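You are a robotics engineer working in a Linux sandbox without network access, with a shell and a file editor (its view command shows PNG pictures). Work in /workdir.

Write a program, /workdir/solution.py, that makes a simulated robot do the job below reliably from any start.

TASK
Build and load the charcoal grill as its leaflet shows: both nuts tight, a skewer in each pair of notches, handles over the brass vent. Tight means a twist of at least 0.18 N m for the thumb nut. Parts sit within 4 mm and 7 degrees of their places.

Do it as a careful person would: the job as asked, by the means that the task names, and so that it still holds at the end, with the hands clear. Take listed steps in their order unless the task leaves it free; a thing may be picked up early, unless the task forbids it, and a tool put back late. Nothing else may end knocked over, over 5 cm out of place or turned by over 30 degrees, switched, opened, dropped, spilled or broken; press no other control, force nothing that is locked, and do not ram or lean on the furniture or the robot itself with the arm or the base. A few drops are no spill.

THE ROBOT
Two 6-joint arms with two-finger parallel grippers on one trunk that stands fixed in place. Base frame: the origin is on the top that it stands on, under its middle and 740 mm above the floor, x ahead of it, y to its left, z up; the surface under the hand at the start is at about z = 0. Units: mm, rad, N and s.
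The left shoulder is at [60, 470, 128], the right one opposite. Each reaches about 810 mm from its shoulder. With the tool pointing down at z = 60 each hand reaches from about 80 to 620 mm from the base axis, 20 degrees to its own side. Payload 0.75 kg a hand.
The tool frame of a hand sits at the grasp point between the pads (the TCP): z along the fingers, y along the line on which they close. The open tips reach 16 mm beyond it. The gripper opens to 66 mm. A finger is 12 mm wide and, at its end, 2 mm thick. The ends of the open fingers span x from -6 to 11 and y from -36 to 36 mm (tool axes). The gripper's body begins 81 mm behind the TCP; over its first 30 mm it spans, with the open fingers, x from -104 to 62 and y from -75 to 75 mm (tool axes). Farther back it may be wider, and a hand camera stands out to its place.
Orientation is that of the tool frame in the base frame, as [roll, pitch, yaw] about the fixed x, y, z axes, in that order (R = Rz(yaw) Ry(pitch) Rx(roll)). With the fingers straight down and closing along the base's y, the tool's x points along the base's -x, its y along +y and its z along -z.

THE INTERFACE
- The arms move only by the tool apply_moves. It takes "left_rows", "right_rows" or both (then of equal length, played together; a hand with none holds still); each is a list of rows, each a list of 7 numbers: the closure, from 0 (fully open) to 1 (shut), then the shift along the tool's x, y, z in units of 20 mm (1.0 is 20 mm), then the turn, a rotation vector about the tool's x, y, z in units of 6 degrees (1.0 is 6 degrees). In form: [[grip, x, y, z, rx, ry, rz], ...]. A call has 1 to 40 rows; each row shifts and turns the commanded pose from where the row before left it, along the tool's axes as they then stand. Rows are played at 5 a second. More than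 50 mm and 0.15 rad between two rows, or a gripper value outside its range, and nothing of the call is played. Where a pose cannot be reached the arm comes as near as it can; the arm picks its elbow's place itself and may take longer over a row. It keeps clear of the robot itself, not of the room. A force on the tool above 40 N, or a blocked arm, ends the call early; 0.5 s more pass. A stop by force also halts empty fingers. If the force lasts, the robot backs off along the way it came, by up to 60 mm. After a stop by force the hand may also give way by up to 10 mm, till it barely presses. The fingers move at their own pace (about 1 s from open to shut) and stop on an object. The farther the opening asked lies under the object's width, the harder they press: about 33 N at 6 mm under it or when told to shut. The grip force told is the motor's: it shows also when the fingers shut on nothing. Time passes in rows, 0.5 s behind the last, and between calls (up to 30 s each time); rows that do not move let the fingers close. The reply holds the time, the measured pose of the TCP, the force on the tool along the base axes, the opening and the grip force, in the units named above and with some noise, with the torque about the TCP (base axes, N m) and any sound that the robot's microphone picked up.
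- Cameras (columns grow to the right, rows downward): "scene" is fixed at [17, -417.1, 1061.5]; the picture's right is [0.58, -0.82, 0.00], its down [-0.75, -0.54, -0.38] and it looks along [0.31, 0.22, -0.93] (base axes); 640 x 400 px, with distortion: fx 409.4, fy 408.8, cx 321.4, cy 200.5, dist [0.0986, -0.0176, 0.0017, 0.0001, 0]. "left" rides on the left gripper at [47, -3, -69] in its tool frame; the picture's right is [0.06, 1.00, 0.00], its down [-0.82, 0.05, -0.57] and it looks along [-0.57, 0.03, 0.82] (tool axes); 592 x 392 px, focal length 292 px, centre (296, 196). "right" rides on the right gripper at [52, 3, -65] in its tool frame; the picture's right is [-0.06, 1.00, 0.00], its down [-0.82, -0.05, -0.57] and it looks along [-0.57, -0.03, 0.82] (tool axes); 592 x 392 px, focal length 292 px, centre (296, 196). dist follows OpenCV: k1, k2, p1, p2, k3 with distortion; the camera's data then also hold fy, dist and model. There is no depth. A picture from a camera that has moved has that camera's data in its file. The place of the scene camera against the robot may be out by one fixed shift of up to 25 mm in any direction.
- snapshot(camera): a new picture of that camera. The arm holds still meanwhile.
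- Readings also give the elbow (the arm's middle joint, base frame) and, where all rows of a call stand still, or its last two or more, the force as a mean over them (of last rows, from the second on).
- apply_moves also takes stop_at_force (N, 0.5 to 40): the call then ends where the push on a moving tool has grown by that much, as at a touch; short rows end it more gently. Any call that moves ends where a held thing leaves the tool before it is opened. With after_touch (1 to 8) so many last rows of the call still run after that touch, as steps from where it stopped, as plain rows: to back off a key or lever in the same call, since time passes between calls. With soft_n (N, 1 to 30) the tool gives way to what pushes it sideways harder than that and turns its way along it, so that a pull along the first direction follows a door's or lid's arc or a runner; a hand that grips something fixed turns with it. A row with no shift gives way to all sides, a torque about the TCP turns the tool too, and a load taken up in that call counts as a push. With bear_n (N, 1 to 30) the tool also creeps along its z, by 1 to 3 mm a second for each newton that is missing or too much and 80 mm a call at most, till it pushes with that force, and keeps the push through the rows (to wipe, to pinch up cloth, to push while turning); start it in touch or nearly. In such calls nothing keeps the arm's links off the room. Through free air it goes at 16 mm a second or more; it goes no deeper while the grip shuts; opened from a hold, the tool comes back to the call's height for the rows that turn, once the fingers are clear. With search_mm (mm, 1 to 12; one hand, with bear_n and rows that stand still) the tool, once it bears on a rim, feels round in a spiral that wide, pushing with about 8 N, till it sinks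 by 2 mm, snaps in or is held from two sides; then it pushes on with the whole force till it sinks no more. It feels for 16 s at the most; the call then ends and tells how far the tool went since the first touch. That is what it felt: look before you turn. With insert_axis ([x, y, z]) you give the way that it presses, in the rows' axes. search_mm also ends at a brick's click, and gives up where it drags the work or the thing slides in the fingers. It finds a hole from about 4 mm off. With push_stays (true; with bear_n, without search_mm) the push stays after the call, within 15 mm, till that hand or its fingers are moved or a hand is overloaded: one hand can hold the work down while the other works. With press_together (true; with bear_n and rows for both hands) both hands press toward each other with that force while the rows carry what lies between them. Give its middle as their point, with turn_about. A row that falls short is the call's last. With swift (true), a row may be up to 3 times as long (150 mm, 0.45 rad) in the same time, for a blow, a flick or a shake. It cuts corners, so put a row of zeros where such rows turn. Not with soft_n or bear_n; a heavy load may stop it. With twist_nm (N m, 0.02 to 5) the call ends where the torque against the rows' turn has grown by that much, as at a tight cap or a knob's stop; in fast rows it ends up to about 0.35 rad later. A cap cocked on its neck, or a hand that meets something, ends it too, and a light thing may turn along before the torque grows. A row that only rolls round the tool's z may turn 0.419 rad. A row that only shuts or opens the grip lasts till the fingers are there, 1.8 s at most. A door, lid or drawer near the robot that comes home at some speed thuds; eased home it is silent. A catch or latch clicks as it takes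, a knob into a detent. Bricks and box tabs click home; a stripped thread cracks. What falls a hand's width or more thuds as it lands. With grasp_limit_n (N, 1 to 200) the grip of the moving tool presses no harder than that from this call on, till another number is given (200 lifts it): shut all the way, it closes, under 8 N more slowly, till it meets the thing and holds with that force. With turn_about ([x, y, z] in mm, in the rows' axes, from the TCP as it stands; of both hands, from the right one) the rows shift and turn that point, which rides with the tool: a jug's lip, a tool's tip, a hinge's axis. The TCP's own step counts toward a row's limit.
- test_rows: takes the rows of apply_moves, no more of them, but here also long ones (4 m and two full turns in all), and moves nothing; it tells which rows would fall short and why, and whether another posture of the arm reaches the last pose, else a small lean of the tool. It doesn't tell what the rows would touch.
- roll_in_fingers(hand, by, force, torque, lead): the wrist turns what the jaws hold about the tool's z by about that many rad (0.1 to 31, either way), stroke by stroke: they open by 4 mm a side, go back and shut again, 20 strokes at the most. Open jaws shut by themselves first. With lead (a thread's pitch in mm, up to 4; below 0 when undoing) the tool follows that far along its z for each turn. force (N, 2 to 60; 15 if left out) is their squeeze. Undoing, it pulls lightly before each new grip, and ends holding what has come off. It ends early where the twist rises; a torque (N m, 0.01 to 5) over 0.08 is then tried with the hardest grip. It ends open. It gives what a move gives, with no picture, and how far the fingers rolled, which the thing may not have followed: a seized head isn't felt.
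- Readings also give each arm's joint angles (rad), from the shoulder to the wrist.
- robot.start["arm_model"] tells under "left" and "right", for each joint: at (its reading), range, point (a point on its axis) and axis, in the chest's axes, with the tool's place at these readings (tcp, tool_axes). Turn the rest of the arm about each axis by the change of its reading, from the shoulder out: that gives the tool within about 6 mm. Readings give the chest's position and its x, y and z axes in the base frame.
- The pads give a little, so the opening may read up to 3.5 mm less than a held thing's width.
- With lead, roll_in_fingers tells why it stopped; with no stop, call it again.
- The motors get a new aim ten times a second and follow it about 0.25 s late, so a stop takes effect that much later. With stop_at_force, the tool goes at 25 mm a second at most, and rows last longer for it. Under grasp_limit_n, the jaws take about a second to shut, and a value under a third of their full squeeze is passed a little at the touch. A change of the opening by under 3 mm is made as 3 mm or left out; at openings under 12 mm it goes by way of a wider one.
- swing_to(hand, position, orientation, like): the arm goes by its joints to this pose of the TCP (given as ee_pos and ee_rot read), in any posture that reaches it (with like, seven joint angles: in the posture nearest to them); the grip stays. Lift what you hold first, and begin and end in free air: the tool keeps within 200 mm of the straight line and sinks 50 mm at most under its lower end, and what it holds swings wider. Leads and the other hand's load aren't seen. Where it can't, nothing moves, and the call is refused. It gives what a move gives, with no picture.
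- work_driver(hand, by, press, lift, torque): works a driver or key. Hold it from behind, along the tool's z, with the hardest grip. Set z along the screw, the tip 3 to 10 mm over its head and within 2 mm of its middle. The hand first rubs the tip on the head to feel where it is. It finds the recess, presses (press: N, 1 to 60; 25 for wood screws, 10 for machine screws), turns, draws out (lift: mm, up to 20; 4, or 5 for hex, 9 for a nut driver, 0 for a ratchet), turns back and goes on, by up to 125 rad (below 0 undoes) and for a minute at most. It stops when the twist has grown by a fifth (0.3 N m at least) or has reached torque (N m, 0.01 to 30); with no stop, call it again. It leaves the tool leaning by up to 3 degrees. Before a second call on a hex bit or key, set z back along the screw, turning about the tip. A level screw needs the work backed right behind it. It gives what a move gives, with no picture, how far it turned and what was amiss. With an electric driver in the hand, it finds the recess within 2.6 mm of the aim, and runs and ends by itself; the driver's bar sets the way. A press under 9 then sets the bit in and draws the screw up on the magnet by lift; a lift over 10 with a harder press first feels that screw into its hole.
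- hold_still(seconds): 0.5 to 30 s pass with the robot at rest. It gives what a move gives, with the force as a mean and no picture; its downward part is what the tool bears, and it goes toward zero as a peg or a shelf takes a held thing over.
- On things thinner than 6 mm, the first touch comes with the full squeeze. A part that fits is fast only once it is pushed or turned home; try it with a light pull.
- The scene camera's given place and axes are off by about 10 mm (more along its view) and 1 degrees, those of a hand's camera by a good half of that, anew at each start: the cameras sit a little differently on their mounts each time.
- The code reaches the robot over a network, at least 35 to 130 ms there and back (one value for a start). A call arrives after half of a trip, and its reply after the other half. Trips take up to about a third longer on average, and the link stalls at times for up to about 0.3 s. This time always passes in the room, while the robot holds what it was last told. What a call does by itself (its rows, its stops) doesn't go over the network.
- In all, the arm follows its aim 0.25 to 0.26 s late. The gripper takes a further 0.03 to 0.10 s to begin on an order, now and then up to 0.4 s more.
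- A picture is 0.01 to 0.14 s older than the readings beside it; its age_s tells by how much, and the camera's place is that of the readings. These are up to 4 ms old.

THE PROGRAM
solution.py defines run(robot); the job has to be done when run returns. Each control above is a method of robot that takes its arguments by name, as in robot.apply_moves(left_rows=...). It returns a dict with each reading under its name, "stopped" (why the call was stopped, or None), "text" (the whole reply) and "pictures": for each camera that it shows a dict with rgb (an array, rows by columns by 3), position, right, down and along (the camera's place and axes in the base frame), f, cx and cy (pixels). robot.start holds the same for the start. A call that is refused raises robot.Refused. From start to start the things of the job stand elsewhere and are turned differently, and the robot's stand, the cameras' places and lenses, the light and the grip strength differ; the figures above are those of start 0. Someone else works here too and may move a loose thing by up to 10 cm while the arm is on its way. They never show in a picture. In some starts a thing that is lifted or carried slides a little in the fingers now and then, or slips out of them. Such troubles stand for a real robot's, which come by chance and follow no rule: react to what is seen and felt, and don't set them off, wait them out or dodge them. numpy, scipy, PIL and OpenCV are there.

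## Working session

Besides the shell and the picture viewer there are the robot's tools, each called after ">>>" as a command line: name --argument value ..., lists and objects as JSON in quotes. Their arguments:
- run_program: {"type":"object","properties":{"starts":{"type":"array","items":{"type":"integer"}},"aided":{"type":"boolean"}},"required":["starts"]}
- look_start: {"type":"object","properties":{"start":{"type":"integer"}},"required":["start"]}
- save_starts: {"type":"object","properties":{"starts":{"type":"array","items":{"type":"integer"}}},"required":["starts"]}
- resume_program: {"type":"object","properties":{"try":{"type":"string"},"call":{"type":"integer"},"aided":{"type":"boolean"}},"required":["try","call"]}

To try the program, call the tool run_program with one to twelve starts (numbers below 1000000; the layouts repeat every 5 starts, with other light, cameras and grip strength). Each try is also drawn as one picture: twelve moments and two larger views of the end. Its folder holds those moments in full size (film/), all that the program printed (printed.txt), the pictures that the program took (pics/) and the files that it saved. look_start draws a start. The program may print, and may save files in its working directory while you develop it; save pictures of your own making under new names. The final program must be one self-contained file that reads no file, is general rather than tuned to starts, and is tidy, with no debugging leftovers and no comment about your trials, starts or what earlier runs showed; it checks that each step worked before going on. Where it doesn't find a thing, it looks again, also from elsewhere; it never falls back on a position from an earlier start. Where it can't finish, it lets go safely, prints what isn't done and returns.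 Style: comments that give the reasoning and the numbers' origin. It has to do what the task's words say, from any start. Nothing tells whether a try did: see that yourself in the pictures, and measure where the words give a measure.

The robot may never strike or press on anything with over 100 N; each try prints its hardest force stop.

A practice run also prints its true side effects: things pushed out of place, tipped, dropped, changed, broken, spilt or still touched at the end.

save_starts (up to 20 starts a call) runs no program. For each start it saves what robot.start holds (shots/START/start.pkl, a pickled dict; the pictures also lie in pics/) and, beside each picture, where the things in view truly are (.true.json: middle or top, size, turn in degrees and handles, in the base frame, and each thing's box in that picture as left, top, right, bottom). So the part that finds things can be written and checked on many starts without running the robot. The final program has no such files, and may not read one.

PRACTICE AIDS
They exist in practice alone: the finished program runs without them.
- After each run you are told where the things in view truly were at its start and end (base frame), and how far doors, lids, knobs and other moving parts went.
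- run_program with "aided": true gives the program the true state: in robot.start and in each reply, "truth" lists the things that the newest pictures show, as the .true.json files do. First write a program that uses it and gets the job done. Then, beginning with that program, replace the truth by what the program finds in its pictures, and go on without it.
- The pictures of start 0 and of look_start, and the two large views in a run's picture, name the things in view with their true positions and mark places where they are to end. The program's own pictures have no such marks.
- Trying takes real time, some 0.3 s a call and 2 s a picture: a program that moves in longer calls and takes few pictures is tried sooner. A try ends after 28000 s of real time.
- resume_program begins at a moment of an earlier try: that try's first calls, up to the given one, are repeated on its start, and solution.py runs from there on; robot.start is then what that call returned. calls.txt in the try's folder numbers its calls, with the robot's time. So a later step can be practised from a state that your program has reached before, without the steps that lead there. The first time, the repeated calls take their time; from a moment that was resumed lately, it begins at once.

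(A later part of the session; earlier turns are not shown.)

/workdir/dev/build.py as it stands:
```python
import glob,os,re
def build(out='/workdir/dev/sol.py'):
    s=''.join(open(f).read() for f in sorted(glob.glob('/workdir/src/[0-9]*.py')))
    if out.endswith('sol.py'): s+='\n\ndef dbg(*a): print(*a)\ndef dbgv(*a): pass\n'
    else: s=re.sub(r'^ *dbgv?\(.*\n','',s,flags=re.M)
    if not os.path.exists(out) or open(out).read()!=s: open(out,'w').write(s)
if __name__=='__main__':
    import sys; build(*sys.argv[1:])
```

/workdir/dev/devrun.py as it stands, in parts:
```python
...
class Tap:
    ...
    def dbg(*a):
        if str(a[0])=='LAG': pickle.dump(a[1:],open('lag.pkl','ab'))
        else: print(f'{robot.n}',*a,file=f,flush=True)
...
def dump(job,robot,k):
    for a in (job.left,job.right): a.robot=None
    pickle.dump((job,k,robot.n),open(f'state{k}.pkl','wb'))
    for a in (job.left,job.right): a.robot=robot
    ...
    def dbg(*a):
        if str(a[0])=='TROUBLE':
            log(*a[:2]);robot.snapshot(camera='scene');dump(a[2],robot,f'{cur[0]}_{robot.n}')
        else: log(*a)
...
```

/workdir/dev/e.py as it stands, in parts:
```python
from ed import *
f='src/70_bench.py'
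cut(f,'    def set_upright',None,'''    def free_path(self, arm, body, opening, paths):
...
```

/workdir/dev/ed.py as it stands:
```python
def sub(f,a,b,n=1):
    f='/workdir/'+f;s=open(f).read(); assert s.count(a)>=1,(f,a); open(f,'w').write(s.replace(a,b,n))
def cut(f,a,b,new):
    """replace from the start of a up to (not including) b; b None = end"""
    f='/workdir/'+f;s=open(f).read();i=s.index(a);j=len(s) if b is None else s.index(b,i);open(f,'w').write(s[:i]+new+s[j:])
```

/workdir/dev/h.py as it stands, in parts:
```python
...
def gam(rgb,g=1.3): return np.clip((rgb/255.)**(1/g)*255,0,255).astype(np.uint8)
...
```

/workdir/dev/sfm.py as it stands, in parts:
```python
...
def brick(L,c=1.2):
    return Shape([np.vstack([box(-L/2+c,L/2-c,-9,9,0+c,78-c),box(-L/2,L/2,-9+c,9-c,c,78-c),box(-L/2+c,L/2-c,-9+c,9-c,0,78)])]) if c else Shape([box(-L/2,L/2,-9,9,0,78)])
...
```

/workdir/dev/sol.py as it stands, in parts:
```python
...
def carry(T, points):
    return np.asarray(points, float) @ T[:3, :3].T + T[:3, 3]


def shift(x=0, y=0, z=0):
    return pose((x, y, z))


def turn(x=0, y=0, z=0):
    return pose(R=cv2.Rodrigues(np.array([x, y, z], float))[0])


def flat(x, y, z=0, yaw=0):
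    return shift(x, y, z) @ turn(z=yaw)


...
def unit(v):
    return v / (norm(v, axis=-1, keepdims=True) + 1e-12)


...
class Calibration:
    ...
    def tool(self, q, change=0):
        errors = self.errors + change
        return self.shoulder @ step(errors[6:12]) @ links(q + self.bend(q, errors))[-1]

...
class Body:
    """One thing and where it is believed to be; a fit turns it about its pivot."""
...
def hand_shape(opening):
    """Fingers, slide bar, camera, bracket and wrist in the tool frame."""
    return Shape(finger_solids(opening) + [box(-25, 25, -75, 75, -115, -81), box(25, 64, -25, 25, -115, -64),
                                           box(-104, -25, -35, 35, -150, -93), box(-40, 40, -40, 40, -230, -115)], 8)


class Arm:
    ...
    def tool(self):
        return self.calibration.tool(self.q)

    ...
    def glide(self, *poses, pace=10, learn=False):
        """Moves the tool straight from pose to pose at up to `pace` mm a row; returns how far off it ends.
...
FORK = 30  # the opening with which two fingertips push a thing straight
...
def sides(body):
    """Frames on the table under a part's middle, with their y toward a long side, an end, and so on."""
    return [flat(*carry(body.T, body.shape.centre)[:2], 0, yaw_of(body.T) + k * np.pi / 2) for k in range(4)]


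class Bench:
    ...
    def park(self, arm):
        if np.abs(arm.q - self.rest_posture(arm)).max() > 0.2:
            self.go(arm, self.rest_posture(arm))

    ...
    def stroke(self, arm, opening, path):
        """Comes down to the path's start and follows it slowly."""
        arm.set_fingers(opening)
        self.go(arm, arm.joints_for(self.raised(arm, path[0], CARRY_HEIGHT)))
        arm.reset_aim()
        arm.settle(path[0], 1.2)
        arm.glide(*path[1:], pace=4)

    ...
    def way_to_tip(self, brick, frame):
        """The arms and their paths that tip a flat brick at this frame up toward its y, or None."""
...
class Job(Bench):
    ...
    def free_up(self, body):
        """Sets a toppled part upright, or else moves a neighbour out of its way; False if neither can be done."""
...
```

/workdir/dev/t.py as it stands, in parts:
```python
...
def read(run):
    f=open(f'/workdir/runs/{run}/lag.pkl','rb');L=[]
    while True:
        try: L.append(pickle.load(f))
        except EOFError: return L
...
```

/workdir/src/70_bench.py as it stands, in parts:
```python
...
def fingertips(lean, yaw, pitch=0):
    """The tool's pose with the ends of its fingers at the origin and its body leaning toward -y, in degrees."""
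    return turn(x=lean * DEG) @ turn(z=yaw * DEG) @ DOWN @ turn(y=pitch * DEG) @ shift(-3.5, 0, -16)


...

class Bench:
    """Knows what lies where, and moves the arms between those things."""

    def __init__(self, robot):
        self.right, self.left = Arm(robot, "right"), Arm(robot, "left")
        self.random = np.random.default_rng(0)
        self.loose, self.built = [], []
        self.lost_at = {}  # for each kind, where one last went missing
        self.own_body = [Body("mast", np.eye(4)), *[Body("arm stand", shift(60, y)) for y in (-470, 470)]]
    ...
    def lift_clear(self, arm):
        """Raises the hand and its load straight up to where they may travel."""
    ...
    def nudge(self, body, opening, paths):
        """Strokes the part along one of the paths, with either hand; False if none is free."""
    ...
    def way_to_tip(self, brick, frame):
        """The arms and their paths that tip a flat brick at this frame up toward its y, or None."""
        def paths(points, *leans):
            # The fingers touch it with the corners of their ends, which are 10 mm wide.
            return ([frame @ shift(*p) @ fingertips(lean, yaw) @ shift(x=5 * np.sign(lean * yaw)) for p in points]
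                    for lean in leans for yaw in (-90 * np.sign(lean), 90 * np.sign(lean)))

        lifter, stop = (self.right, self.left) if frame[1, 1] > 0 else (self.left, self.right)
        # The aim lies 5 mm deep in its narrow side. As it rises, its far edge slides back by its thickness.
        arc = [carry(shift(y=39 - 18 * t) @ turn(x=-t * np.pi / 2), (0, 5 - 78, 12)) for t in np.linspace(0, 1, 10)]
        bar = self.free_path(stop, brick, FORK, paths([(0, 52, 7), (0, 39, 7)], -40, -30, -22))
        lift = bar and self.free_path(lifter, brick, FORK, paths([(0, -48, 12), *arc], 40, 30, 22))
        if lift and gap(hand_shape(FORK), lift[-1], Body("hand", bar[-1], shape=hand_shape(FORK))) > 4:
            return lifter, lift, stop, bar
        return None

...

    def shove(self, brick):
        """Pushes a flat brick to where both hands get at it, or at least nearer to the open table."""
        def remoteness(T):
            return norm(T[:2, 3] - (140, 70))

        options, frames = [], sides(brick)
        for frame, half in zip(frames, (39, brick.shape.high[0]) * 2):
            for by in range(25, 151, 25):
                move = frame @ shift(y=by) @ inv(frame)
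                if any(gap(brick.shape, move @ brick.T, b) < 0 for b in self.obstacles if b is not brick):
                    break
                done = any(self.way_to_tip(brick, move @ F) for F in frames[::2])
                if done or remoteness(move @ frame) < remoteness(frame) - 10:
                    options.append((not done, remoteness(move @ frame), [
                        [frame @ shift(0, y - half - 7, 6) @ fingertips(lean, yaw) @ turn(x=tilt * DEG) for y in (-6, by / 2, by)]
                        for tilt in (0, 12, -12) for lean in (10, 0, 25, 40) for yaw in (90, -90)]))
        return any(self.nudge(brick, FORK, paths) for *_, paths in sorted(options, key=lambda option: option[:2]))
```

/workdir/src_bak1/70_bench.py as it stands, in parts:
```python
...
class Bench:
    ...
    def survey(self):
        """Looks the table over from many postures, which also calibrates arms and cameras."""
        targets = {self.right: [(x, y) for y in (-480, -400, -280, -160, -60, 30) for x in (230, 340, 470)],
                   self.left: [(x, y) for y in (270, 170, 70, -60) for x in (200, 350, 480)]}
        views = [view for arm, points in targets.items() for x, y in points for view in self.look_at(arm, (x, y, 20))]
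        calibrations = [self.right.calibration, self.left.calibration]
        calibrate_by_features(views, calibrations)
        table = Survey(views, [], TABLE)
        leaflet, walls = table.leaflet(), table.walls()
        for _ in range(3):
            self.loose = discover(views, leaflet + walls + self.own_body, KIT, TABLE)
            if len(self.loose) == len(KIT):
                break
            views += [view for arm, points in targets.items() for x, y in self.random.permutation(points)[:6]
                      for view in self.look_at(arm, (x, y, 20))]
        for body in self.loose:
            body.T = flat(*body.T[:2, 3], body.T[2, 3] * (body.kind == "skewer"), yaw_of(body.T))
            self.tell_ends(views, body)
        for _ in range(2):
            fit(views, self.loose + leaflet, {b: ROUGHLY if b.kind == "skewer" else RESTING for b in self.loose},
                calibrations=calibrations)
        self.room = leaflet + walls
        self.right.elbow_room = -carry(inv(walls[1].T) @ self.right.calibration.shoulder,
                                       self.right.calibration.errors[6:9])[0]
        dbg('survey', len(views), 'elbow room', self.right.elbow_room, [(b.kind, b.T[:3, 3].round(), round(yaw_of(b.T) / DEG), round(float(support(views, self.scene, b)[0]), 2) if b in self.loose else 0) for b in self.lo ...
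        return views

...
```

```bash
cd /workdir; cut -c1-170 runs/057_start47/dbg.txt | head -90
```

```text
153  nudge right [-49.1  64.5   0. ] [-0.  0. -1.]
157    glide [-0.4 -0.9 -0.8] [-0.   0.2  0.1] [-1.   0.9 -4.6  2.3  2.  -3.3] [-0.  1.  1.  1. -1. -1.]
158    glide [ 3.1 -0.7  2.2] [0.3 0.1 0.4] [ 4.5  5.  -1.9  3.8 -0.3 -3.7] [ 1.  1. -1. -0.  1.  1.]
159    glide [-0.3 -0.3  2.5] [ 0.  -0.1 -0.1] [-0.2  3.7  1.3 -0.6 -3.6  0.9] [ 0.  0. -1. -0.  1. -0.]
163 TRUTH differs long brick [146. 107.   9.] yaw 37.0 tilt 90 258
169 searching ['long brick'] [184.4  45.9   9. ]
169 long brick []
177 searching ['long brick'] [184.4  45.9   9. ]
177 long brick [(0.07, 0.13)]
177 fallen long brick 0.8059194808369726 [(array([141.6, 106.8,  10.2]), array([   1.4, -100. ,    2.4]))]
177 result True
177  tipping right -0.3746065934159121 0.6427876096865391
181    glide [-0.1  0.7 -1.3] [-0.1  0.1 -0. ] [  0.9  -4.1  -4.7 -19.8  -0.2  22.3] [-1.  1.  1.  1. -1. -1.]
182    glide [-1.  -0.7  0.1] [0. 0. 0.] [ 4.3 -1.7  2.8  4.8 -2.7 -1.9] [ 1.  1. -1. -1. -1.  1.]
186    glide [0.7 0.2 1.5] [-0.2  0.2 -0.1] [  0.9  -1.1   8.1   3.4 -10.3  -0.7] [-1.  1.  1.  1. -1. -1.]
188    glide [ 0.6 -0.2  2. ] [0.  0.2 0.1] [ 0.1 -0.1  7.5  3.8 -8.9 -4.1] [ 1.  1. -1. -1.  1.  1.]
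189    glide [ 0.1  0.1 -0.3] [-0.   0.1  0. ] [ 0.5 -1.3 -1.2 -6.4 -1.   7.1] [-1. -1.  1. -1.  1. -1.]
190    glide [ 0.5 -0.   2.8] [0.2 0.  0.1] [-0.1  3.2  3.6  3.4 -3.5 -4.6] [ 0. -1. -1. -1.  1.  1.]
192    glide [-0.4 -0.8  1.3] [-0.1 -0.  -0.4] [ 0.2  0.9  4.8  6.9 -2.4 -0.6] [-0. -1. -1. -1.  1.  1.]
201 searching ['long brick'] [141.6 106.8  10.2]
201 long brick [(0.12, 0.17), (0.12, 0.14), (0.11, 0.14), (0.09, 0.14)]
209 searching ['long brick'] [141.6 106.8  10.2]
209 long brick [(0.14, 0.27), (0.1, 0.25), (0.09, 0.23), (0.1, 0.21), (0.09, 0.19)]
209 fallen long brick 0.898523540908291 [(array([141.3, 107.8,   9.9]), array([  -0.8, -100. ,    2.9]))]
209 result True
209  tipping right -0.3746065934159121 0.6427876096865391
213    glide [-0.9  1.  -0.6] [-0.  -0.5  0.2] [  0.4   2.2  -0.   17.1   5.3 -19.7] [ 0.  1.  1.  1. -1. -1.]
214    glide [-0.5  0.9 -0.8] [-0.  -0.3 -0.2] [-0.7  0.2 -0.9  7.4  4.5 -3.5] [ 0.  1.  1.  1. -0. -1.]
215    glide [-0.2 -0.7  0.5] [-0.2  0.   0.1] [-1.7  1.5  0.9 -2.9  3.5 -1.3] [ 1.  1. -1.  1. -1.  1.]
219    glide [-0.4  0.5  0.3] [-0.1 -0.1 -0.1] [-0.4 -1.1  2.9 -1.1 -2.3  0.7] [-1.  1.  1.  1. -1. -1.]
221    glide [ 0.5 -0.6  2. ] [ 0.1 -0.  -0. ] [ 0.5  5.3 -3.1  1.6 -0.2 -0.6] [ 1.  1. -1. -1.  1.  1.]
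222    glide [0.4 0.  0.4] [-0.1  0.2 -0.3] [-1.2  1.7 -2.3 -9.9 -0.2 12.5] [-1. -1.  1. -1.  1. -1.]
223    glide [ 0.3 -1.   0.1] [-0.   0.2  0.2] [ 0.2  2.3 -3.   2.4 -1.7 -3.5] [ 0. -1. -1. -1.  1.  1.]
225    glide [-1.  -0.6  1.4] [-0.1 -0.  -0.1] [ 2.6  2.1  4.   6.9 -2.9 -4.4] [-0. -1. -1. -1.  1.  1.]
235 searching ['long brick'] [141.3 107.8   9.9]
235 long brick [(0.12, 0.25), (0.09, 0.21), (0.1, 0.21), (0.11, 0.2), (0.08, 0.2)]
243 searching ['long brick'] [141.3 107.8   9.9]
243 long brick [(0.08, 0.27), (0.09, 0.27), (0.07, 0.27), (0.07, 0.25), (0.08, 0.24)]
243 fallen long brick 0.8248406618167772 [(array([140.5, 107.8,   9.4]), array([   1.1, -100. ,    0.1]))]
243 result True
243  tipping right -0.3746065934159121 0.6427876096865391
247    glide [ 0.4  0.4 -0.1] [-0.1  0.2  0.1] [ -0.3  -0.   -4.1 -15.6  -1.4  14.5] [ 0.  1.  1.  1. -0. -1.]
248    glide [-0.5 -0.6  0.3] [ 0.1  0.  -0. ] [ 3.4 -1.1  3.1  7.8 -3.5 -5.3] [ 1.  1. -1.  1. -1.  1.]
252    glide [ 0.1 -0.2  0.4] [ 0.1 -0.1 -0.1] [ 0.2  2.6 -3.8 -0.8  4.   3.6] [-1.  1.  1.  1. -1. -1.]
254    glide [ 0.2 -1.4  1.4] [ 0.4  0.  -0.1] [ -0.8  11.7 -16.8   4.3  10.3   0.1] [ 1.  1. -1. -1.  1.  1.]
255    glide [ 0.7 -0.5  0.4] [ 0.2  0.1 -0.2] [-1.1 -0.6  2.4  3.7 -2.4 -2.2] [-1. -1.  1. -1.  1. -1.]
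256    glide [ 0.6 -0.6 -1. ] [-0.   0.3  0.2] [-0.1 -1.5  0.7  4.2 -2.8 -4.5] [ 0. -1. -1. -1.  1.  1.]
258    glide [-0.1 -0.9  0.9] [ 0.2 -0.2 -0.2] [-0.6 -2.7  7.7 10.8 -5.5 -7.9] [-0. -1. -1. -1.  1.  1.]
268 searching ['long brick'] [140.5 107.8   9.4]
268 long brick [(0.09, 0.25), (0.12, 0.23), (0.09, 0.21), (0.18, 0.18), (0.11, 0.17)]
276 searching ['long brick'] [140.5 107.8   9.4]
276 long brick [(0.21, 0.26), (0.1, 0.25), (0.06, 0.24), (0.1, 0.23), (0.17, 0.23)]
276 fallen long brick 0.9361455361226668 [(array([139.9, 108.6,   9.1]), array([  -1.3, -100. ,    1.8]))]
276 result True
276  tipping right 0.3746065934159119 0.6427876096865391
281    glide [ 0.8  0.9 -0.4] [ 0.1 -0.1 -0.1] [-2.3  0.6 -2.1  0.7  0.1  0.5] [-1.  1.  1.  1.  1. -1.]
282    glide [ 0.  -0.   0.2] [-0.2 -0.1  0.2] [-3.1  2.3 -0.4 -0.1  4.8 -6.3] [ 0.  1.  1.  1.  0. -1.]
283    glide [-0.8 -0.6  0.9] [ 0.  -0.1  0.1] [  2.7   2.3   4.7  22.2  -0.2 -23. ] [ 1.  1. -1.  1. -1.  1.]
287    glide [ 0.8 -0.5  0.5] [-0.2 -0.2 -0.2] [-0.1  2.8 -2.1  5.8  1.5 -1. ] [-1.  1.  1.  1. -1. -1.]
289    glide [ 0.5 -0.7  1.7] [-0.2  0.2  0.1] [ 0.8  8.  -9.5 -0.   5.9  0.2] [ 1.  1. -1. -1.  1.  1.]
290    glide [ 0.1 -0.1  0.9] [-0.3 -0.   0.1] [-4.   5.5 -0.8  0.8  6.1 -7.4] [-1. -1.  1. -1.  1. -1.]
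291    glide [-0.  -1.  -0.6] [ 0.  -0.3  0.3] [-0.9  1.1 -2.6  4.3 -1.9 -6.9] [ 0. -1. -1. -1.  1.  1.]
293    glide [ 0.3 -0.8  0.8] [ 0.2  0.1 -0.2] [ 1.3 -2.3  4.1 -2.  -5.4  4.7] [-0. -1. -1. -1.  1.  1.]
302 searching ['long brick'] [139.9 108.6   9.1]
302 long brick [(0.12, 0.25), (0.13, 0.23), (0.11, 0.21), (0.1, 0.19), (0.17, 0.18)]
311 searching ['long brick'] [139.9 108.6   9.1]
311 long brick [(0.11, 0.29), (0.2, 0.24), (0.08, 0.21)]
311 fallen long brick 0.9064935064935065 [(array([139.2, 108.6,   8.5]), array([  1.9, 100. ,   0.3]))]
311 result True
```

```bash
cd /workdir; sed -n 178,194p runs/057_start47/calls.txt | cut -c1-200; ls runs/057_start47/ runs/057_start47/film
```

```text
178 459.9 s apply_moves
179 466.0 s apply_moves
180 466.9 s swing_to
181 470.5 s apply_moves
182 473.0 s apply_moves
183 474.3 s apply_moves
184 478.9 s apply_moves
185 479.9 s swing_to
186 483.7 s apply_moves
187 492.4 s apply_moves
188 496.2 s apply_moves
189 498.5 s apply_moves
190 501.2 s apply_moves
191 506.5 s apply_moves
192 510.2 s apply_moves
193 511.8 s apply_moves
194 519.0 s apply_moves
runs/057_start47/:
calls.txt
dbg.txt
film
film.png
lag.pkl
pics
printed.txt
solution.py
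truth.pkl
v

runs/057_start47/film:
00_383s.png
01_405s.png
02_460s.png
03_492s.png
04_519s.png
05_561s.png
06_636s.png
07_672s.png
08_708s.png
09_752s.png
10_838s.png
11_881s.png
```

View /workdir/runs/057_start47/film.png

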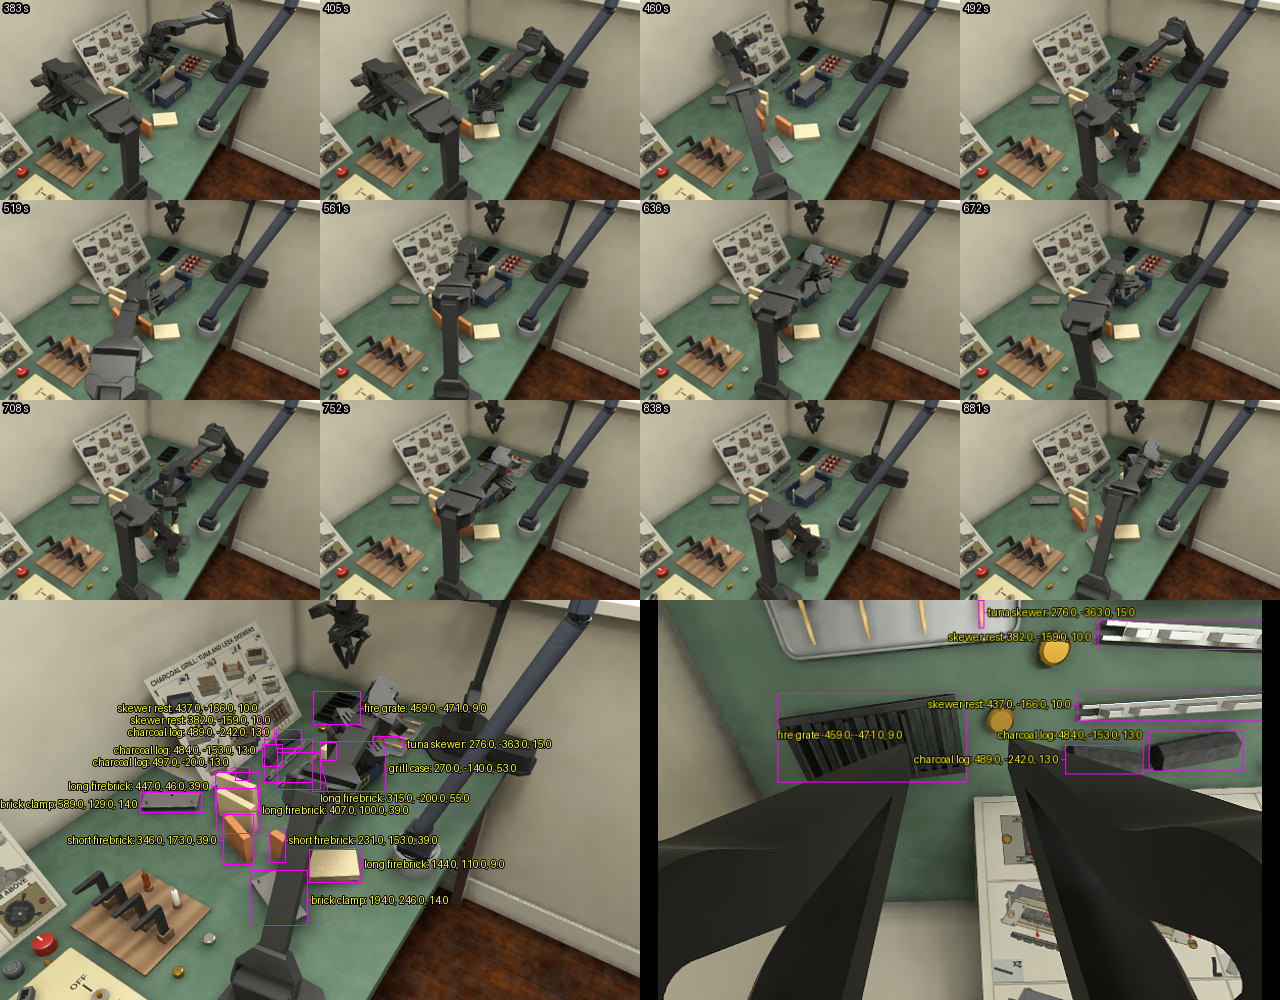

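```bash
cd /workdir/dev; cat > patch.py <<'E'
from h import *
import devrun
def tr(robot,arm,tag):
    o=robot.snapshot(camera=arm.side)
    cv2.imwrite(f'v/{robot.n:04d}_{tag}.jpg',gam(o['pictures'][arm.side]['rgb'])[...,::-1])
    return [(t['centre'],t['yaw'],t.get('tilt')) for t in o['truth'] if t['name']=='long firebrick' and t['centre'][0]<200]
def main(job,robot):
    b=next((b for b in job.loose if b.toppled),None)
    job.free_up(b)
    devrun.dump(job,robot,f'1_{robot.n}')
    b=next((b for b in job.loose if b.toppled),None)
    lifter,lift,stop,bar=next(filter(None,(job.way_to_tip(b,f) for f in sides(b)[::2])))
    job.park(lifter);job.stroke(stop,FORK,bar);sol.dbg(tr(robot,stop,'stop'))
    job.own_body.append(Body("hand",bar[-1],shape=hand_shape(FORK)))
    job.stroke(lifter,FORK,lift[:2]);sol.dbg(tr(robot,lifter,'l'),robot.last['right_ft_force'],robot.last['left_ft_force'],stop.tool[:3,3],lifter.opening,stop.opening)
    d=unit((lift[1]-lift[0])[:3,3])
    for k in (3,6):
        lifter.glide(shift(*d*k)@lift[1]);sol.dbg(tr(robot,lifter,'l'),robot.last['right_ft_force'],robot.last['left_ft_force'],stop.tool[:3,3])
    for T in lift[2:]:
        lifter.glide(shift(*d*k)@T,pace=4);sol.dbg(tr(robot,lifter,'l'),robot.last['right_ft_force'],robot.last['left_ft_force'],stop.tool[:3,3])
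E
```

```text
(no output)
```

>>> resume_program --try "053_start47" --call 153 --aided true

```text
start 47: the program ran to its end; ended at 521 s after 60 calls; force stops 0; side effects: grill side1 is still touched; picture: runs/058_start47/film.png
truly, at the start (base frame, mm): grill case middle [270.0, -140.0, 53.0], turned -98.0 degrees; long firebrick middle [256.0, 42.0, 39.0], turned 2.0 degrees; long firebrick middle [233.0, 103.0, 39.0], turned -13.0 degrees; long firebrick middle [447.0, 46.0, 39.0], turned 1.0 degrees; long firebrick middle [407.0, 100.0, 39.0], turned -6.0 degrees; short firebrick middle [231.0, 153.0, 39.0], turned -11.0 degrees; short firebrick middle [346.0, 173.0, 39.0], turned -23.0 degrees; fire grate middle [459.0, -471.0, 9.0], turned -86.0 degrees; charcoal log middle [497.0, -20.0, 13.0], turned 13.0 degrees; charcoal log middle [484.0, -153.0, 13.0], turned 9.0 degrees; charcoal log middle [489.0, -242.0, 13.0], turned -12.0 degrees; brick clamp middle [194.0, 246.0, 14.0], turned -117.0 degrees; brick clamp middle [589.0, 129.0, 14.0], turned -58.0 degrees; skewer rest middle [382.0, -159.0, 10.0], turned -97.0 degrees; skewer rest middle [437.0, -166.0, 10.0], turned -90.0 degrees; tuna skewer middle [276.0, -363.0, 15.0], turned -89.0 degrees
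truly, at the end (base frame, mm): grill case middle [270.0, -140.0, 53.0], turned -98.0 degrees; long firebrick middle [146.0, 107.0, 9.0], turned 36.0 degrees; long firebrick middle [447.0, 46.0, 39.0], turned 1.0 degrees; long firebrick middle [407.0, 100.0, 39.0], turned -6.0 degrees; short firebrick middle [231.0, 153.0, 39.0], turned -11.0 degrees; short firebrick middle [346.0, 173.0, 39.0], turned -23.0 degrees; fire grate middle [459.0, -471.0, 9.0], turned -86.0 degrees; charcoal log middle [497.0, -20.0, 13.0], turned 13.0 degrees; charcoal log middle [484.0, -153.0, 13.0], turned 9.0 degrees; charcoal log middle [489.0, -242.0, 13.0], turned -12.0 degrees; brick clamp middle [194.0, 246.0, 14.0], turned -117.0 degrees; brick clamp middle [589.0, 129.0, 14.0], turned -58.0 degrees; skewer rest middle [382.0, -159.0, 10.0], turned -97.0 degrees; skewer rest middle [437.0, -166.0, 10.0], turned -90.0 degrees; tuna skewer middle [276.0, -363.0, 15.0], turned -89.0 degrees; tuna skewer middle [276.0, -408.0, 15.0], turned -89.0 degrees
```

```bash
cd /workdir; cut -c1-170 runs/058_start47/dbg.txt | sed -n '10,$p' | cut -c1-130; cd runs/058_start47/v; python -c "
import cv2,glob,numpy as np
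f=sorted(glob.glob('*_stop.jpg'))+sorted(glob.glob('*_l.jpg'))
im=[cv2.imread(f[i]) for i in (0,1,3,4,5,8)]
cv2.imwrite('/workdir/v/a.png',np.vstack([np.hstack(im[i:i+2]) for i in (0,2,4)]))"
```

```text
177 fallen long brick 0.7779883381924199 [(array([141.2, 106.7,  10.1]), array([   1. , -100. ,    2.9]))]
181    glide [ 0.2  1.1 -1.1] [-0.1 -0.3  0. ] [-4.1  0.2 -2.9 -0.2  7.  -2. ] [-1.  1.  1.  1. -1. -1.]
182    glide [-0.4  2.5 -1.2] [ 0.1 -0.1  0.1] [ 4.2  0.6 -6.6 -0.  -2.3  5. ] [ 0.  1.  1.  1. -1. -1.]
183    glide [0.3 0.6 0.2] [-0.  -0.4 -0.2] [ -4.9   4.4   0.7  15.4   6.6 -16.9] [ 0.  1.  1.  1. -1. -1.]
184    glide [-0.6 -1.2  0.2] [ 0.1 -0.2  0.1] [  2.   -2.4   6.9  17.6  -1.1 -17.4] [ 1.  1. -1.  1. -1.  1.]
185 [([146.0, 107.0, 9.0], 37.0, 90)]
189    glide [-0.2 -0.   0.8] [ 0.2  0.1 -0. ] [-1.9  3.  -1.8  4.8  2.  -4.7] [-1.  1.  1.  1. -1. -1.]
190    glide [ 5.1 -3.2 -0.7] [0.4 0.4 0.4] [  8.    6.  -11.7   8.1   5.9  -2.2] [ 1.  1. -1. -1.  1.  1.]
191 [([145.0, 108.0, 9.0], 37.0, 90)] [-1.7, -10.1, -0.1] [-1.7, 4.5, 0.7] [106.7 149.9  17.9] 30.4 30.1
192    glide [ 8.  -4.5 -1.5] [0.2 0.5 0.8] [ 14.1   4.  -10.5   7.5   1.   -2.5] [ 1.  1. -1.  1.  1.  1.]
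193 [([145.0, 108.0, 9.0], 36.0, 90)] [-1.2, -9.8, 0.9] [-1.8, 5.8, 0.6] [106.7 149.9  17.9]
194    glide [11.1 -5.5 -2.1] [0.1 0.6 0.8] [20.2  1.9 -8.2  7.9 -3.4  1.6] [ 1.  1. -1.  1.  1.  1.]
195 [([145.0, 108.0, 9.0], 36.0, 90)] [-0.1, -10.7, 1.0] [-2.0, 6.3, 2.4] [106.7 149.9  17.9]
196    glide [-0.2 -0.2 -0.1] [-0.2  0.3  0.1] [-0.8 -2.9  6.2  3.7 -8.7 -6. ] [ 1. -1. -1. -0.  1.  1.]
197 [([146.0, 107.0, 9.0], 36.0, 90)] [-0.4, -1.0, -4.3] [-0.9, 1.8, 1.7] [106.7 149.9  17.9]
198    glide [ 0.5 -0.3 -1. ] [-0.   0.3 -0.1] [-0.5 -2.5  2.5  5.3 -2.6 -1.6] [ 1. -1. -1. -1.  1.  1.]
199 [([146.0, 107.0, 9.0], 36.0, 90)] [-0.1, 0.7, -3.9] [-0.3, 0.8, 1.2] [106.7 149.9  17.9]
200    glide [-0.1 -0.3 -1.1] [0.1 0.3 0.1] [-1.8 -1.1 -0.4  6.3  0.4 -6.2] [ 1. -1. -1. -1.  1.  1.]
201 [([146.0, 107.0, 9.0], 36.0, 90)] [0.4, 0.6, -4.8] [-0.2, 2.0, 0.8] [106.7 149.9  17.9]
202    glide [ 0.3 -0.8 -0.2] [-0.1  0.2 -0. ] [ 0.2  0.1  0.1  3.2 -3.2 -0.5] [ 1.  1. -1. -1.  1.  1.]
203 [([146.0, 107.0, 9.0], 36.0, 90)] [-3.7, -9.8, -0.1] [-1.0, 1.2, 0.2] [106.7 149.9  17.9]
204    glide [ 0.9 -0.1  0.8] [-0.  -0.  -0.1] [ 2.1  0.2  2.2 -1.  -2.7  2.6] [ 1.  1. -1. -1.  1.  1.]
205 [([146.0, 107.0, 9.0], 36.0, 90)] [-3.8, -10.2, -0.3] [-0.9, 1.2, 1.6] [106.7 149.9  17.9]
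206    glide [ 0.5 -1.1  0.2] [0.1 0.1 0. ] [ 0.9  4.6 -7.5  1.1  3.3  0.8] [ 1.  1. -1. -1.  1.  1.]
207 [([146.0, 107.0, 9.0], 36.0, 90)] [-2.4, -9.6, -1.3] [-1.1, 1.1, 1.6] [106.7 149.9  17.9]
208    glide [ 0.4 -0.3  0.8] [0.2 0.  0.1] [-0.2  3.7 -4.   2.7  2.8 -3.2] [ 1.  1. -1. -1.  1.  1.]
209 [([146.0, 107.0, 9.0], 36.0, 90)] [-2.7, -11.1, -2.0] [-1.0, 2.4, 0.5] [106.7 149.9  17.9]
210    glide [-0.  -0.5  0.8] [0.3 0.  0.2] [-1.1  6.6 -9.3  3.3  6.9 -4.7] [ 1.  1. -1. -1.  1.  1.]
211 [([146.0, 107.0, 9.0], 36.0, 90)] [-2.1, -11.4, -2.0] [-0.4, 0.5, 0.3] [106.7 149.9  17.9]
212    glide [ 0.4 -0.7  0.3] [0.1 0.1 0.3] [ 0.2  3.5 -5.   2.4  1.6 -4.9] [ 1.  1. -1. -1.  1.  1.]
213 [([146.0, 107.0, 9.0], 36.0, 90)] [-3.4, -12.9, -1.3] [-1.0, 1.1, 1.1] [106.7 149.9  17.9]
```

View /workdir/v/a.png

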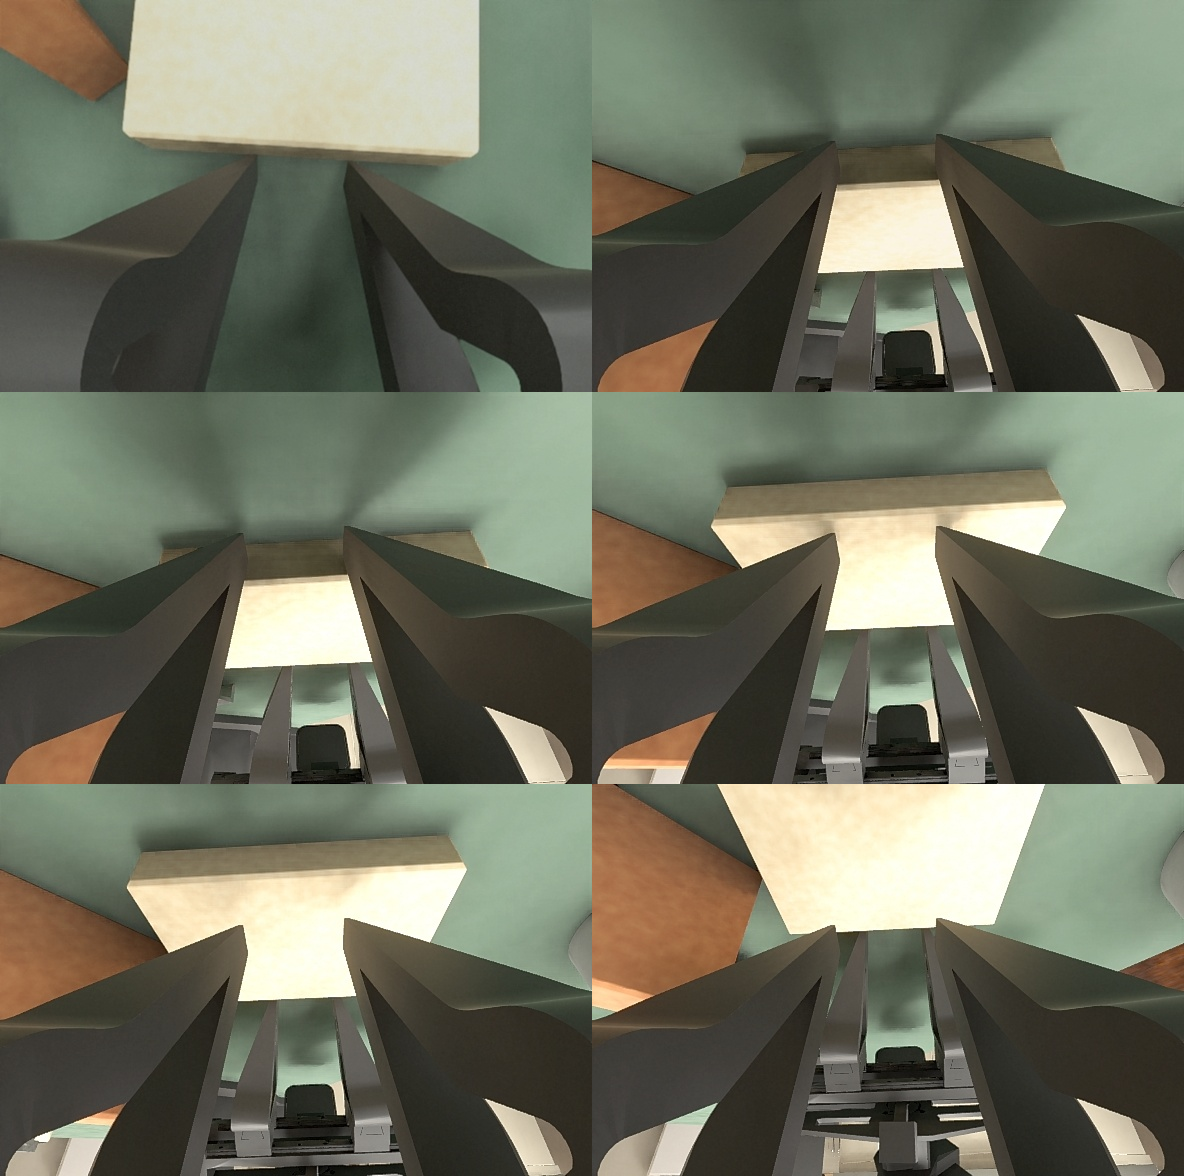

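```bash
cd /workdir/dev; cat > e1.py <<'E'
from ed import *
sub('src/70_bench.py','''        # The aim lies 5 mm deep in its narrow side. As it rises, its far edge slides back by its thickness.
        arc = [carry(shift(y=39 - 18 * t) @ turn(x=-t * np.pi / 2), (0, 5 - 78, 12)) for t in np.linspace(0, 1, 10)]
''','''        # As it rises, its far edge slides back by its thickness. Sideways the arm presses with only 0.4 N
        # a mm, so the aim lies 18 mm deep in the brick at first, and 3 mm when it presses from above.
        arc = [carry(shift(y=39 - 18 * t) @ turn(x=-t * np.pi / 2), (0, 18 - 15 * t - 78, 10))
               for t in np.linspace(0, 1, 10)]
''')
sub('src/70_bench.py','(0, -48, 12)','(0, -48, 10)')
E
python e1.py; echo "058_start47 1_177" > resume.txt; cat > patch.py <<'E'
from h import *
import devrun
def tr(robot,arm,tag):
    o=robot.snapshot(camera=arm.side)
    cv2.imwrite(f'v/{robot.n:04d}_{tag}.jpg',gam(o['pictures'][arm.side]['rgb'])[...,::-1])
    return [(t['centre'],t['yaw'],t.get('tilt')) for t in o['truth'] if t['name']=='long firebrick' and t['centre'][0]<200]
def main(job,robot):
    b=next((b for b in job.loose if b.toppled),None)
    lifter,lift,stop,bar=next(filter(None,(job.way_to_tip(b,f) for f in sides(b)[::2])))
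    job.park(lifter);job.stroke(stop,FORK,bar);sol.dbg(tr(robot,stop,'stop'))
    job.own_body.append(Body("hand",bar[-1],shape=hand_shape(FORK)))
    job.stroke(lifter,FORK,lift[:1]*2)
    ap=lifter.apply
    def ap2(rows,**k):
        for i in range(0,len(rows),5):
            s=ap(rows[i:i+5],**k);sol.dbg(tr(robot,stop,'l'),robot.last['right_ft_force'],robot.last['left_ft_force'],stop.tool[:3,3],lifter.tool[:3,3])
            if s: return s
    lifter.apply=ap2
    lifter.glide(*lift[1:],pace=4);del lifter.apply
    stop.glide(bar[0]);job.lift_clear(lifter);sol.dbg(tr(robot,stop,'l'))
E
```

```text
(no output)
```

>>> resume_program --try "058_start47" --call 177 --aided true

```text
start 47: the program ran to its end; ended at 501 s after 39 calls; force stops 0; side effects: none; picture: runs/059_start47/film.png
truly, at the start (base frame, mm): grill case middle [270.0, -140.0, 53.0], turned -98.0 degrees; long firebrick middle [256.0, 42.0, 39.0], turned 2.0 degrees; long firebrick middle [233.0, 103.0, 39.0], turned -13.0 degrees; long firebrick middle [447.0, 46.0, 39.0], turned 1.0 degrees; long firebrick middle [407.0, 100.0, 39.0], turned -6.0 degrees; short firebrick middle [231.0, 153.0, 39.0], turned -11.0 degrees; short firebrick middle [346.0, 173.0, 39.0], turned -23.0 degrees; fire grate middle [459.0, -471.0, 9.0], turned -86.0 degrees; charcoal log middle [497.0, -20.0, 13.0], turned 13.0 degrees; charcoal log middle [484.0, -153.0, 13.0], turned 9.0 degrees; charcoal log middle [489.0, -242.0, 13.0], turned -12.0 degrees; brick clamp middle [194.0, 246.0, 14.0], turned -117.0 degrees; brick clamp middle [589.0, 129.0, 14.0], turned -58.0 degrees; skewer rest middle [382.0, -159.0, 10.0], turned -97.0 degrees; skewer rest middle [437.0,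 -166.0, 10.0], turned -90.0 degrees; tuna skewer middle [276.0, -363.0, 15.0], turned -89.0 degrees
truly, at the end (base frame, mm): grill case middle [270.0, -140.0, 53.0], turned -98.0 degrees; long firebrick middle [315.0, -200.0, 55.0], turned 82.0 degrees; long firebrick middle [145.0, 108.0, 9.0], turned 36.0 degrees; long firebrick middle [447.0, 46.0, 39.0], turned 1.0 degrees; long firebrick middle [407.0, 100.0, 39.0], turned -6.0 degrees; short firebrick middle [231.0, 153.0, 39.0], turned -11.0 degrees; fire grate middle [459.0, -471.0, 9.0], turned -86.0 degrees; charcoal log middle [497.0, -20.0, 13.0], turned 13.0 degrees; charcoal log middle [484.0, -153.0, 13.0], turned 9.0 degrees; charcoal log middle [489.0, -242.0, 13.0], turned -12.0 degrees; brick clamp middle [194.0, 246.0, 14.0], turned -117.0 degrees; brick clamp middle [589.0, 129.0, 14.0], turned -58.0 degrees; skewer rest middle [382.0, -159.0, 10.0], turned -97.0 degrees; skewer rest middle [437.0, -166.0, 10.0], turned -90.0 degrees; tuna skewer middle [276.0, -363.0, 15.0], turned -89.0 degrees; tuna skewer middle [276.0, -408.0, 15.0], turned -89.0 degrees
```

```bash
cd /workdir; cut -c1-150 runs/059_start47/dbg.txt
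```

```text
181    glide [-0.8  0.6 -1.1] [-0.2 -0.3 -0.1] [-1.  -0.8 -1.4  0.9  6.9  0.8] [-1.  1.  1.  1. -1. -1.]
182    glide [-0.6 -0.3 -0.8] [-0.3  0.1  0.2] [ -0.4  -2.6  -2.4 -18.6   3.8  15.9] [ 1.  1. -1.  1. -1.  1.]
183 [([146.0, 107.0, 9.0], 37.0, 90)]
187    glide [ 1.1 -0.   1. ] [0.2 0.1 0. ] [ 0.9  1.5  1.7  4.5 -1.5 -3.3] [-1.  1.  1.  1. -1. -1.]
188    glide [ 0.7 -0.4  0.4] [0.2 0.1 0. ] [ 0.4  2.2 -1.9  3.7  1.2 -2.3] [ 0.  1.  1.  1. -1. -1.]
189    glide [ 0.1 -0.1  0.3] [-0.  -0.1  0. ] [ 0.9  0.8 -0.9 -2.5  0.1  2. ] [ 0.  1. -1.  1.  1. -1.]
191 [([145.0, 108.0, 9.0], 37.0, 90)] [-2.7, -9.6, -0.4] [-0.2, 3.7, 1.8] [106.8 150.8  16.9] [170.8  70.1  24.1]
193 [([144.0, 109.0, 9.0], 36.0, 90)] [2.4, -7.5, 0.0] [-3.0, 6.8, 2.4] [106.8 150.8  16.9] [177.   76.5  23.1]
195 [([144.0, 109.0, 9.0], 36.0, 90)] [2.2, -0.6, -2.8] [-1.1, 3.5, 1.1] [106.8 150.8  16.9] [166.5  80.6  35.2]
197 [([144.0, 108.0, 9.0], 36.0, 90)] [0.2, 0.8, -3.4] [-0.7, 3.9, 2.4] [106.8 150.8  16.9] [158.2  83.5  44.4]
199 [([144.0, 108.0, 9.0], 36.0, 90)] [-1.0, -2.7, -3.0] [0.7, 3.8, 1.0] [106.8 150.8  16.9] [156.7  86.1  58.2]
201 [([144.0, 108.0, 9.0], 36.0, 90)] [0.0, -3.1, 0.4] [0.6, 4.5, 1.8] [106.8 150.8  16.9] [154.   89.7  66.3]
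203 [([144.0, 108.0, 9.0], 36.0, 90)] [-3.5, -9.7, 0.1] [-0.4, 4.0, 1.1] [106.8 150.8  16.9] [150.3  94.7  73.5]
205 [([144.0, 108.0, 9.0], 36.0, 90)] [-3.2, -10.3, -1.1] [-0.5, 4.3, 1.4] [106.8 150.8  16.9] [145.4 100.6  80.4]
207 [([144.0, 108.0, 9.0], 36.0, 90)] [-3.1, -10.2, -1.1] [0.5, 4.8, 1.0] [106.8 150.8  16.9] [140.3 107.5  85.4]
209 [([144.0, 108.0, 9.0], 36.0, 90)] [-3.0, -10.9, -0.6] [0.5, 3.5, 2.3] [106.8 150.8  16.9] [133.5 116.   89. ]
211 [([144.0, 108.0, 9.0], 36.0, 90)] [-3.0, -12.1, -1.2] [-0.4, 4.4, 1.1] [106.8 150.8  16.9] [127.1 124.6  90.3]
213 [([144.0, 108.0, 9.0], 36.0, 90)] [-2.7, -11.0, -1.7] [0.3, 4.1, -0.3] [106.8 150.8  16.9] [126.2 124.6  90.1]
213    glide [-0.6 -0.8  0.8] [-0.1  0.1  0.1] [-0.6  2.9 -2.1 -0.  -3.  -3. ] [ 1.  1. -1. -1.  1.  1.]
214    glide [ 0.5  0.7 -0.5] [ 0.3  0.1 -0.1] [ 2.  -2.3 -1.2 -0.8 -5.6  6.1] [-1. -1.  1. -1.  1. -1.]
215    glide [ 0.9 -0.3 -0.9] [0.1 0.2 0.4] [ 0.1 -0.6 -0.7  4.7  0.5 -7.5] [ 0. -1. -1. -1.  1.  1.]
216 [([145.0, 108.0, 9.0], 36.0, 90)]
```

```bash
cd /workdir/dev; cat > e1.py <<'E'
from ed import *
cut('src/70_bench.py','''        # As it rises, its far edge slides''','''        bar = self''','''        if askew(lifter, frame) > 14 * DEG or askew(stop, frame) > 32 * DEG:
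            return None
        # As it rises, its far edge slides back by its thickness. The aim lies 14 mm deep in it
        # at first, for friction to bear it, and 3 mm at the end, when the finger presses from above.
        arc = [carry(shift(y=39 - 18 * t) @ turn(x=-t * np.pi / 2), (0, 14 - 11 * t - 78, 11))
               for t in np.linspace(0, 1, 10)]
''')
sub('src/70_bench.py','''class Bench:''','''def askew(arm, frame):
    """The angle between a frame's y and the arm's line of reach, across which its soft waist can hardly push."""
    return np.arcsin(abs(unit((frame - arm.calibration.shoulder)[:2, 3]) @ frame[:2, 0]))


class Bench:''')
cut('src/70_bench.py','''    def shove(self, brick):''',None,'''    def shove(self, brick):
        """Pushes a flat brick, straight or in a curve, to where both hands get at it, or nearer to the open table."""
        def remoteness(T):
            return np.hypot(norm(T[:2, 3] - (140, 70)), 100 * askew(self.right, T))

        options, frames = [], sides(brick)
        for (frame, half), veer in itertools.product(zip(frames, (39, brick.shape.high[0]) * 2), (0, 6, -6)):
            way = [frame @ shift(y=-6), frame]
            for _ in range(6):
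                way = way + [way[-1] @ turn(z=veer * DEG) @ flat(0, 25, 0, veer * DEG)]
                move = way[-1] @ inv(frame)
                if any(gap(brick.shape, move @ brick.T, b) < 0 for b in self.obstacles if b is not brick):
                    break
                done = any(self.way_to_tip(brick, move @ F) for F in frames[::2])
                if done or remoteness(move @ frames[0]) < remoteness(frames[0]) - 10:
                    options.append((not done, remoteness(move @ frames[0]), [
                        [T @ shift(0, -half - 7, 6) @ fingertips(lean, yaw) @ turn(x=tilt * DEG) for T in way]
                        for tilt in (0, 12, -12) for lean in (10, 0, 25, 40) for yaw in (90, -90)]))
        return any(self.nudge(brick, FORK, paths) for *_, paths in sorted(options, key=lambda option: option[:2]))
''')
E
python e1.py; python - <<'E'
s=open('/workdir/dev/patch.py').read()
s=s.replace('''    b=next((b for b in job.loose if b.toppled),None)
''','''    for _ in range(3):
        b=next((b for b in job.loose if b.toppled),None)
        if any(job.way_to_tip(b,f) for f in sides(b)[::2]): break
        sol.dbg(job.free_up(b));devrun.dump(job,robot,f'1_{robot.n}')
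''')
open('/workdir/dev/patch.py','w').write(s)
E
```

```text
(no output)
```

>>> resume_program --try "058_start47" --call 177 --aided true

```text
start 47: the program ran to its end; ended at 652 s after 70 calls; force stops 0; side effects: none; picture: runs/060_start47/film.png
truly, at the start (base frame, mm): grill case middle [270.0, -140.0, 53.0], turned -98.0 degrees; long firebrick middle [256.0, 42.0, 39.0], turned 2.0 degrees; long firebrick middle [233.0, 103.0, 39.0], turned -13.0 degrees; long firebrick middle [447.0, 46.0, 39.0], turned 1.0 degrees; long firebrick middle [407.0, 100.0, 39.0], turned -6.0 degrees; short firebrick middle [231.0, 153.0, 39.0], turned -11.0 degrees; short firebrick middle [346.0, 173.0, 39.0], turned -23.0 degrees; fire grate middle [459.0, -471.0, 9.0], turned -86.0 degrees; charcoal log middle [497.0, -20.0, 13.0], turned 13.0 degrees; charcoal log middle [484.0, -153.0, 13.0], turned 9.0 degrees; charcoal log middle [489.0, -242.0, 13.0], turned -12.0 degrees; brick clamp middle [194.0, 246.0, 14.0], turned -117.0 degrees; brick clamp middle [589.0, 129.0, 14.0], turned -58.0 degrees; skewer rest middle [382.0, -159.0, 10.0], turned -97.0 degrees; skewer rest middle [437.0, -166.0, 10.0], turned -90.0 degrees; tuna skewer middle [276.0, -363.0, 15.0], turned -89.0 degrees
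truly, at the end (base frame, mm): grill case middle [270.0, -140.0, 53.0], turned -98.0 degrees; long firebrick middle [315.0, -200.0, 55.0], turned 82.0 degrees; long firebrick middle [133.0, 72.0, 9.0], turned -17.0 degrees; long firebrick middle [447.0, 46.0, 39.0], turned 1.0 degrees; long firebrick middle [407.0, 100.0, 39.0], turned -6.0 degrees; short firebrick middle [231.0, 153.0, 39.0], turned -11.0 degrees; short firebrick middle [346.0, 173.0, 39.0], turned -23.0 degrees; fire grate middle [459.0, -471.0, 9.0], turned -86.0 degrees; charcoal log middle [497.0, -20.0, 13.0], turned 13.0 degrees; charcoal log middle [484.0, -153.0, 13.0], turned 9.0 degrees; charcoal log middle [489.0, -242.0, 13.0], turned -12.0 degrees; brick clamp middle [194.0, 246.0, 14.0], turned -117.0 degrees; brick clamp middle [589.0, 129.0, 14.0], turned -58.0 degrees; skewer rest middle [382.0, -159.0, 10.0], turned -97.0 degrees; skewer rest middle [437.0, -166.0, 10.0], turned -90.0 degrees; tuna skewer middle [276.0, -363.0, 15.0], turned -89.0 degrees
```

```bash
cd /workdir; cut -c1-150 runs/060_start47/dbg.txt | grep -v glide
```

```text
177  nudge left [ 52.8 -65.9   0. ] [ 0.2  0.1 -1. ]
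186 TRUTH differs long brick [178.  30.   9.] yaw 20.0 tilt 90 237
192 searching ['long brick'] [141.2 106.7  10.1]
192 long brick [(0.08, 0.17), (0.11, 0.15), (0.08, 0.14), (0.08, 0.14), (0.14, 0.13)]
200 searching ['long brick'] [141.2 106.7  10.1]
200 long brick [(0.14, 0.28), (0.1, 0.24), (0.11, 0.23), (0.08, 0.23), (0.08, 0.19)]
200 fallen long brick 0.834314960747329 [(array([174.3,  29.4,   8.7]), array([  1.7, 100. ,   0.3]))]
200 True
200  nudge right [-51.8 -31.9   0. ] [-0. -0. -1.]
210 TRUTH differs long brick [124.  21.   9.] yaw 4.0 tilt 90 291
216 searching ['long brick'] [174.3  29.4   8.7]
216 long brick [(0.17, 0.21), (0.17, 0.14), (0.09, 0.13)]
224 searching ['long brick'] [174.3  29.4   8.7]
224 long brick [(0.2, 0.32), (0.09, 0.24), (0.21, 0.23), (0.07, 0.22), (0.1, 0.22)]
224 fallen long brick 0.9640419591792482 [(array([119.6,  19.9,   8.1]), array([ -1.7, 100. ,   0.6]))]
224 True
224  nudge right [-11.4  57.6   0. ] [-0.  0. -1.]
233 TRUTH differs long brick [133.  72.   9.] yaw -17.0 tilt 90 273
239 searching ['long brick'] [119.6  19.9   8.1]
239 long brick [(0.1, 0.23), (0.07, 0.2), (0.16, 0.16), (0.2, 0.16)]
247 searching ['long brick'] [119.6  19.9   8.1]
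247 long brick [(0.11, 0.21), (0.1, 0.19), (0.16, 0.16), (0.18, 0.15)]
247 fallen long brick 0.947408019667684 [(array([128.6,  71.1,   8.4]), array([ -1.6, 100. ,   0.2]))]
247 True
247 Traceback (most recent call last):
  File "/workdir/dev/devrun.py", line 63, in run
    if hasattr(patch,'main'): return patch.main(job,robot)
                                     ~~~~~~~~~~^^^^^^^^^^^
  File "/workdir/dev/patch.py", line 12, in main
    lifter,lift,stop,bar=next(filter(None,(job.way_to_tip(b,f) for f in sides(b)[::2])))
                         ~~~~^^^^^^^^^^^^^^^^^^^^^^^^^^^^^^^^^^^^^^^^^^^^^^^^^^^^^^^^^^^
StopIteration
```

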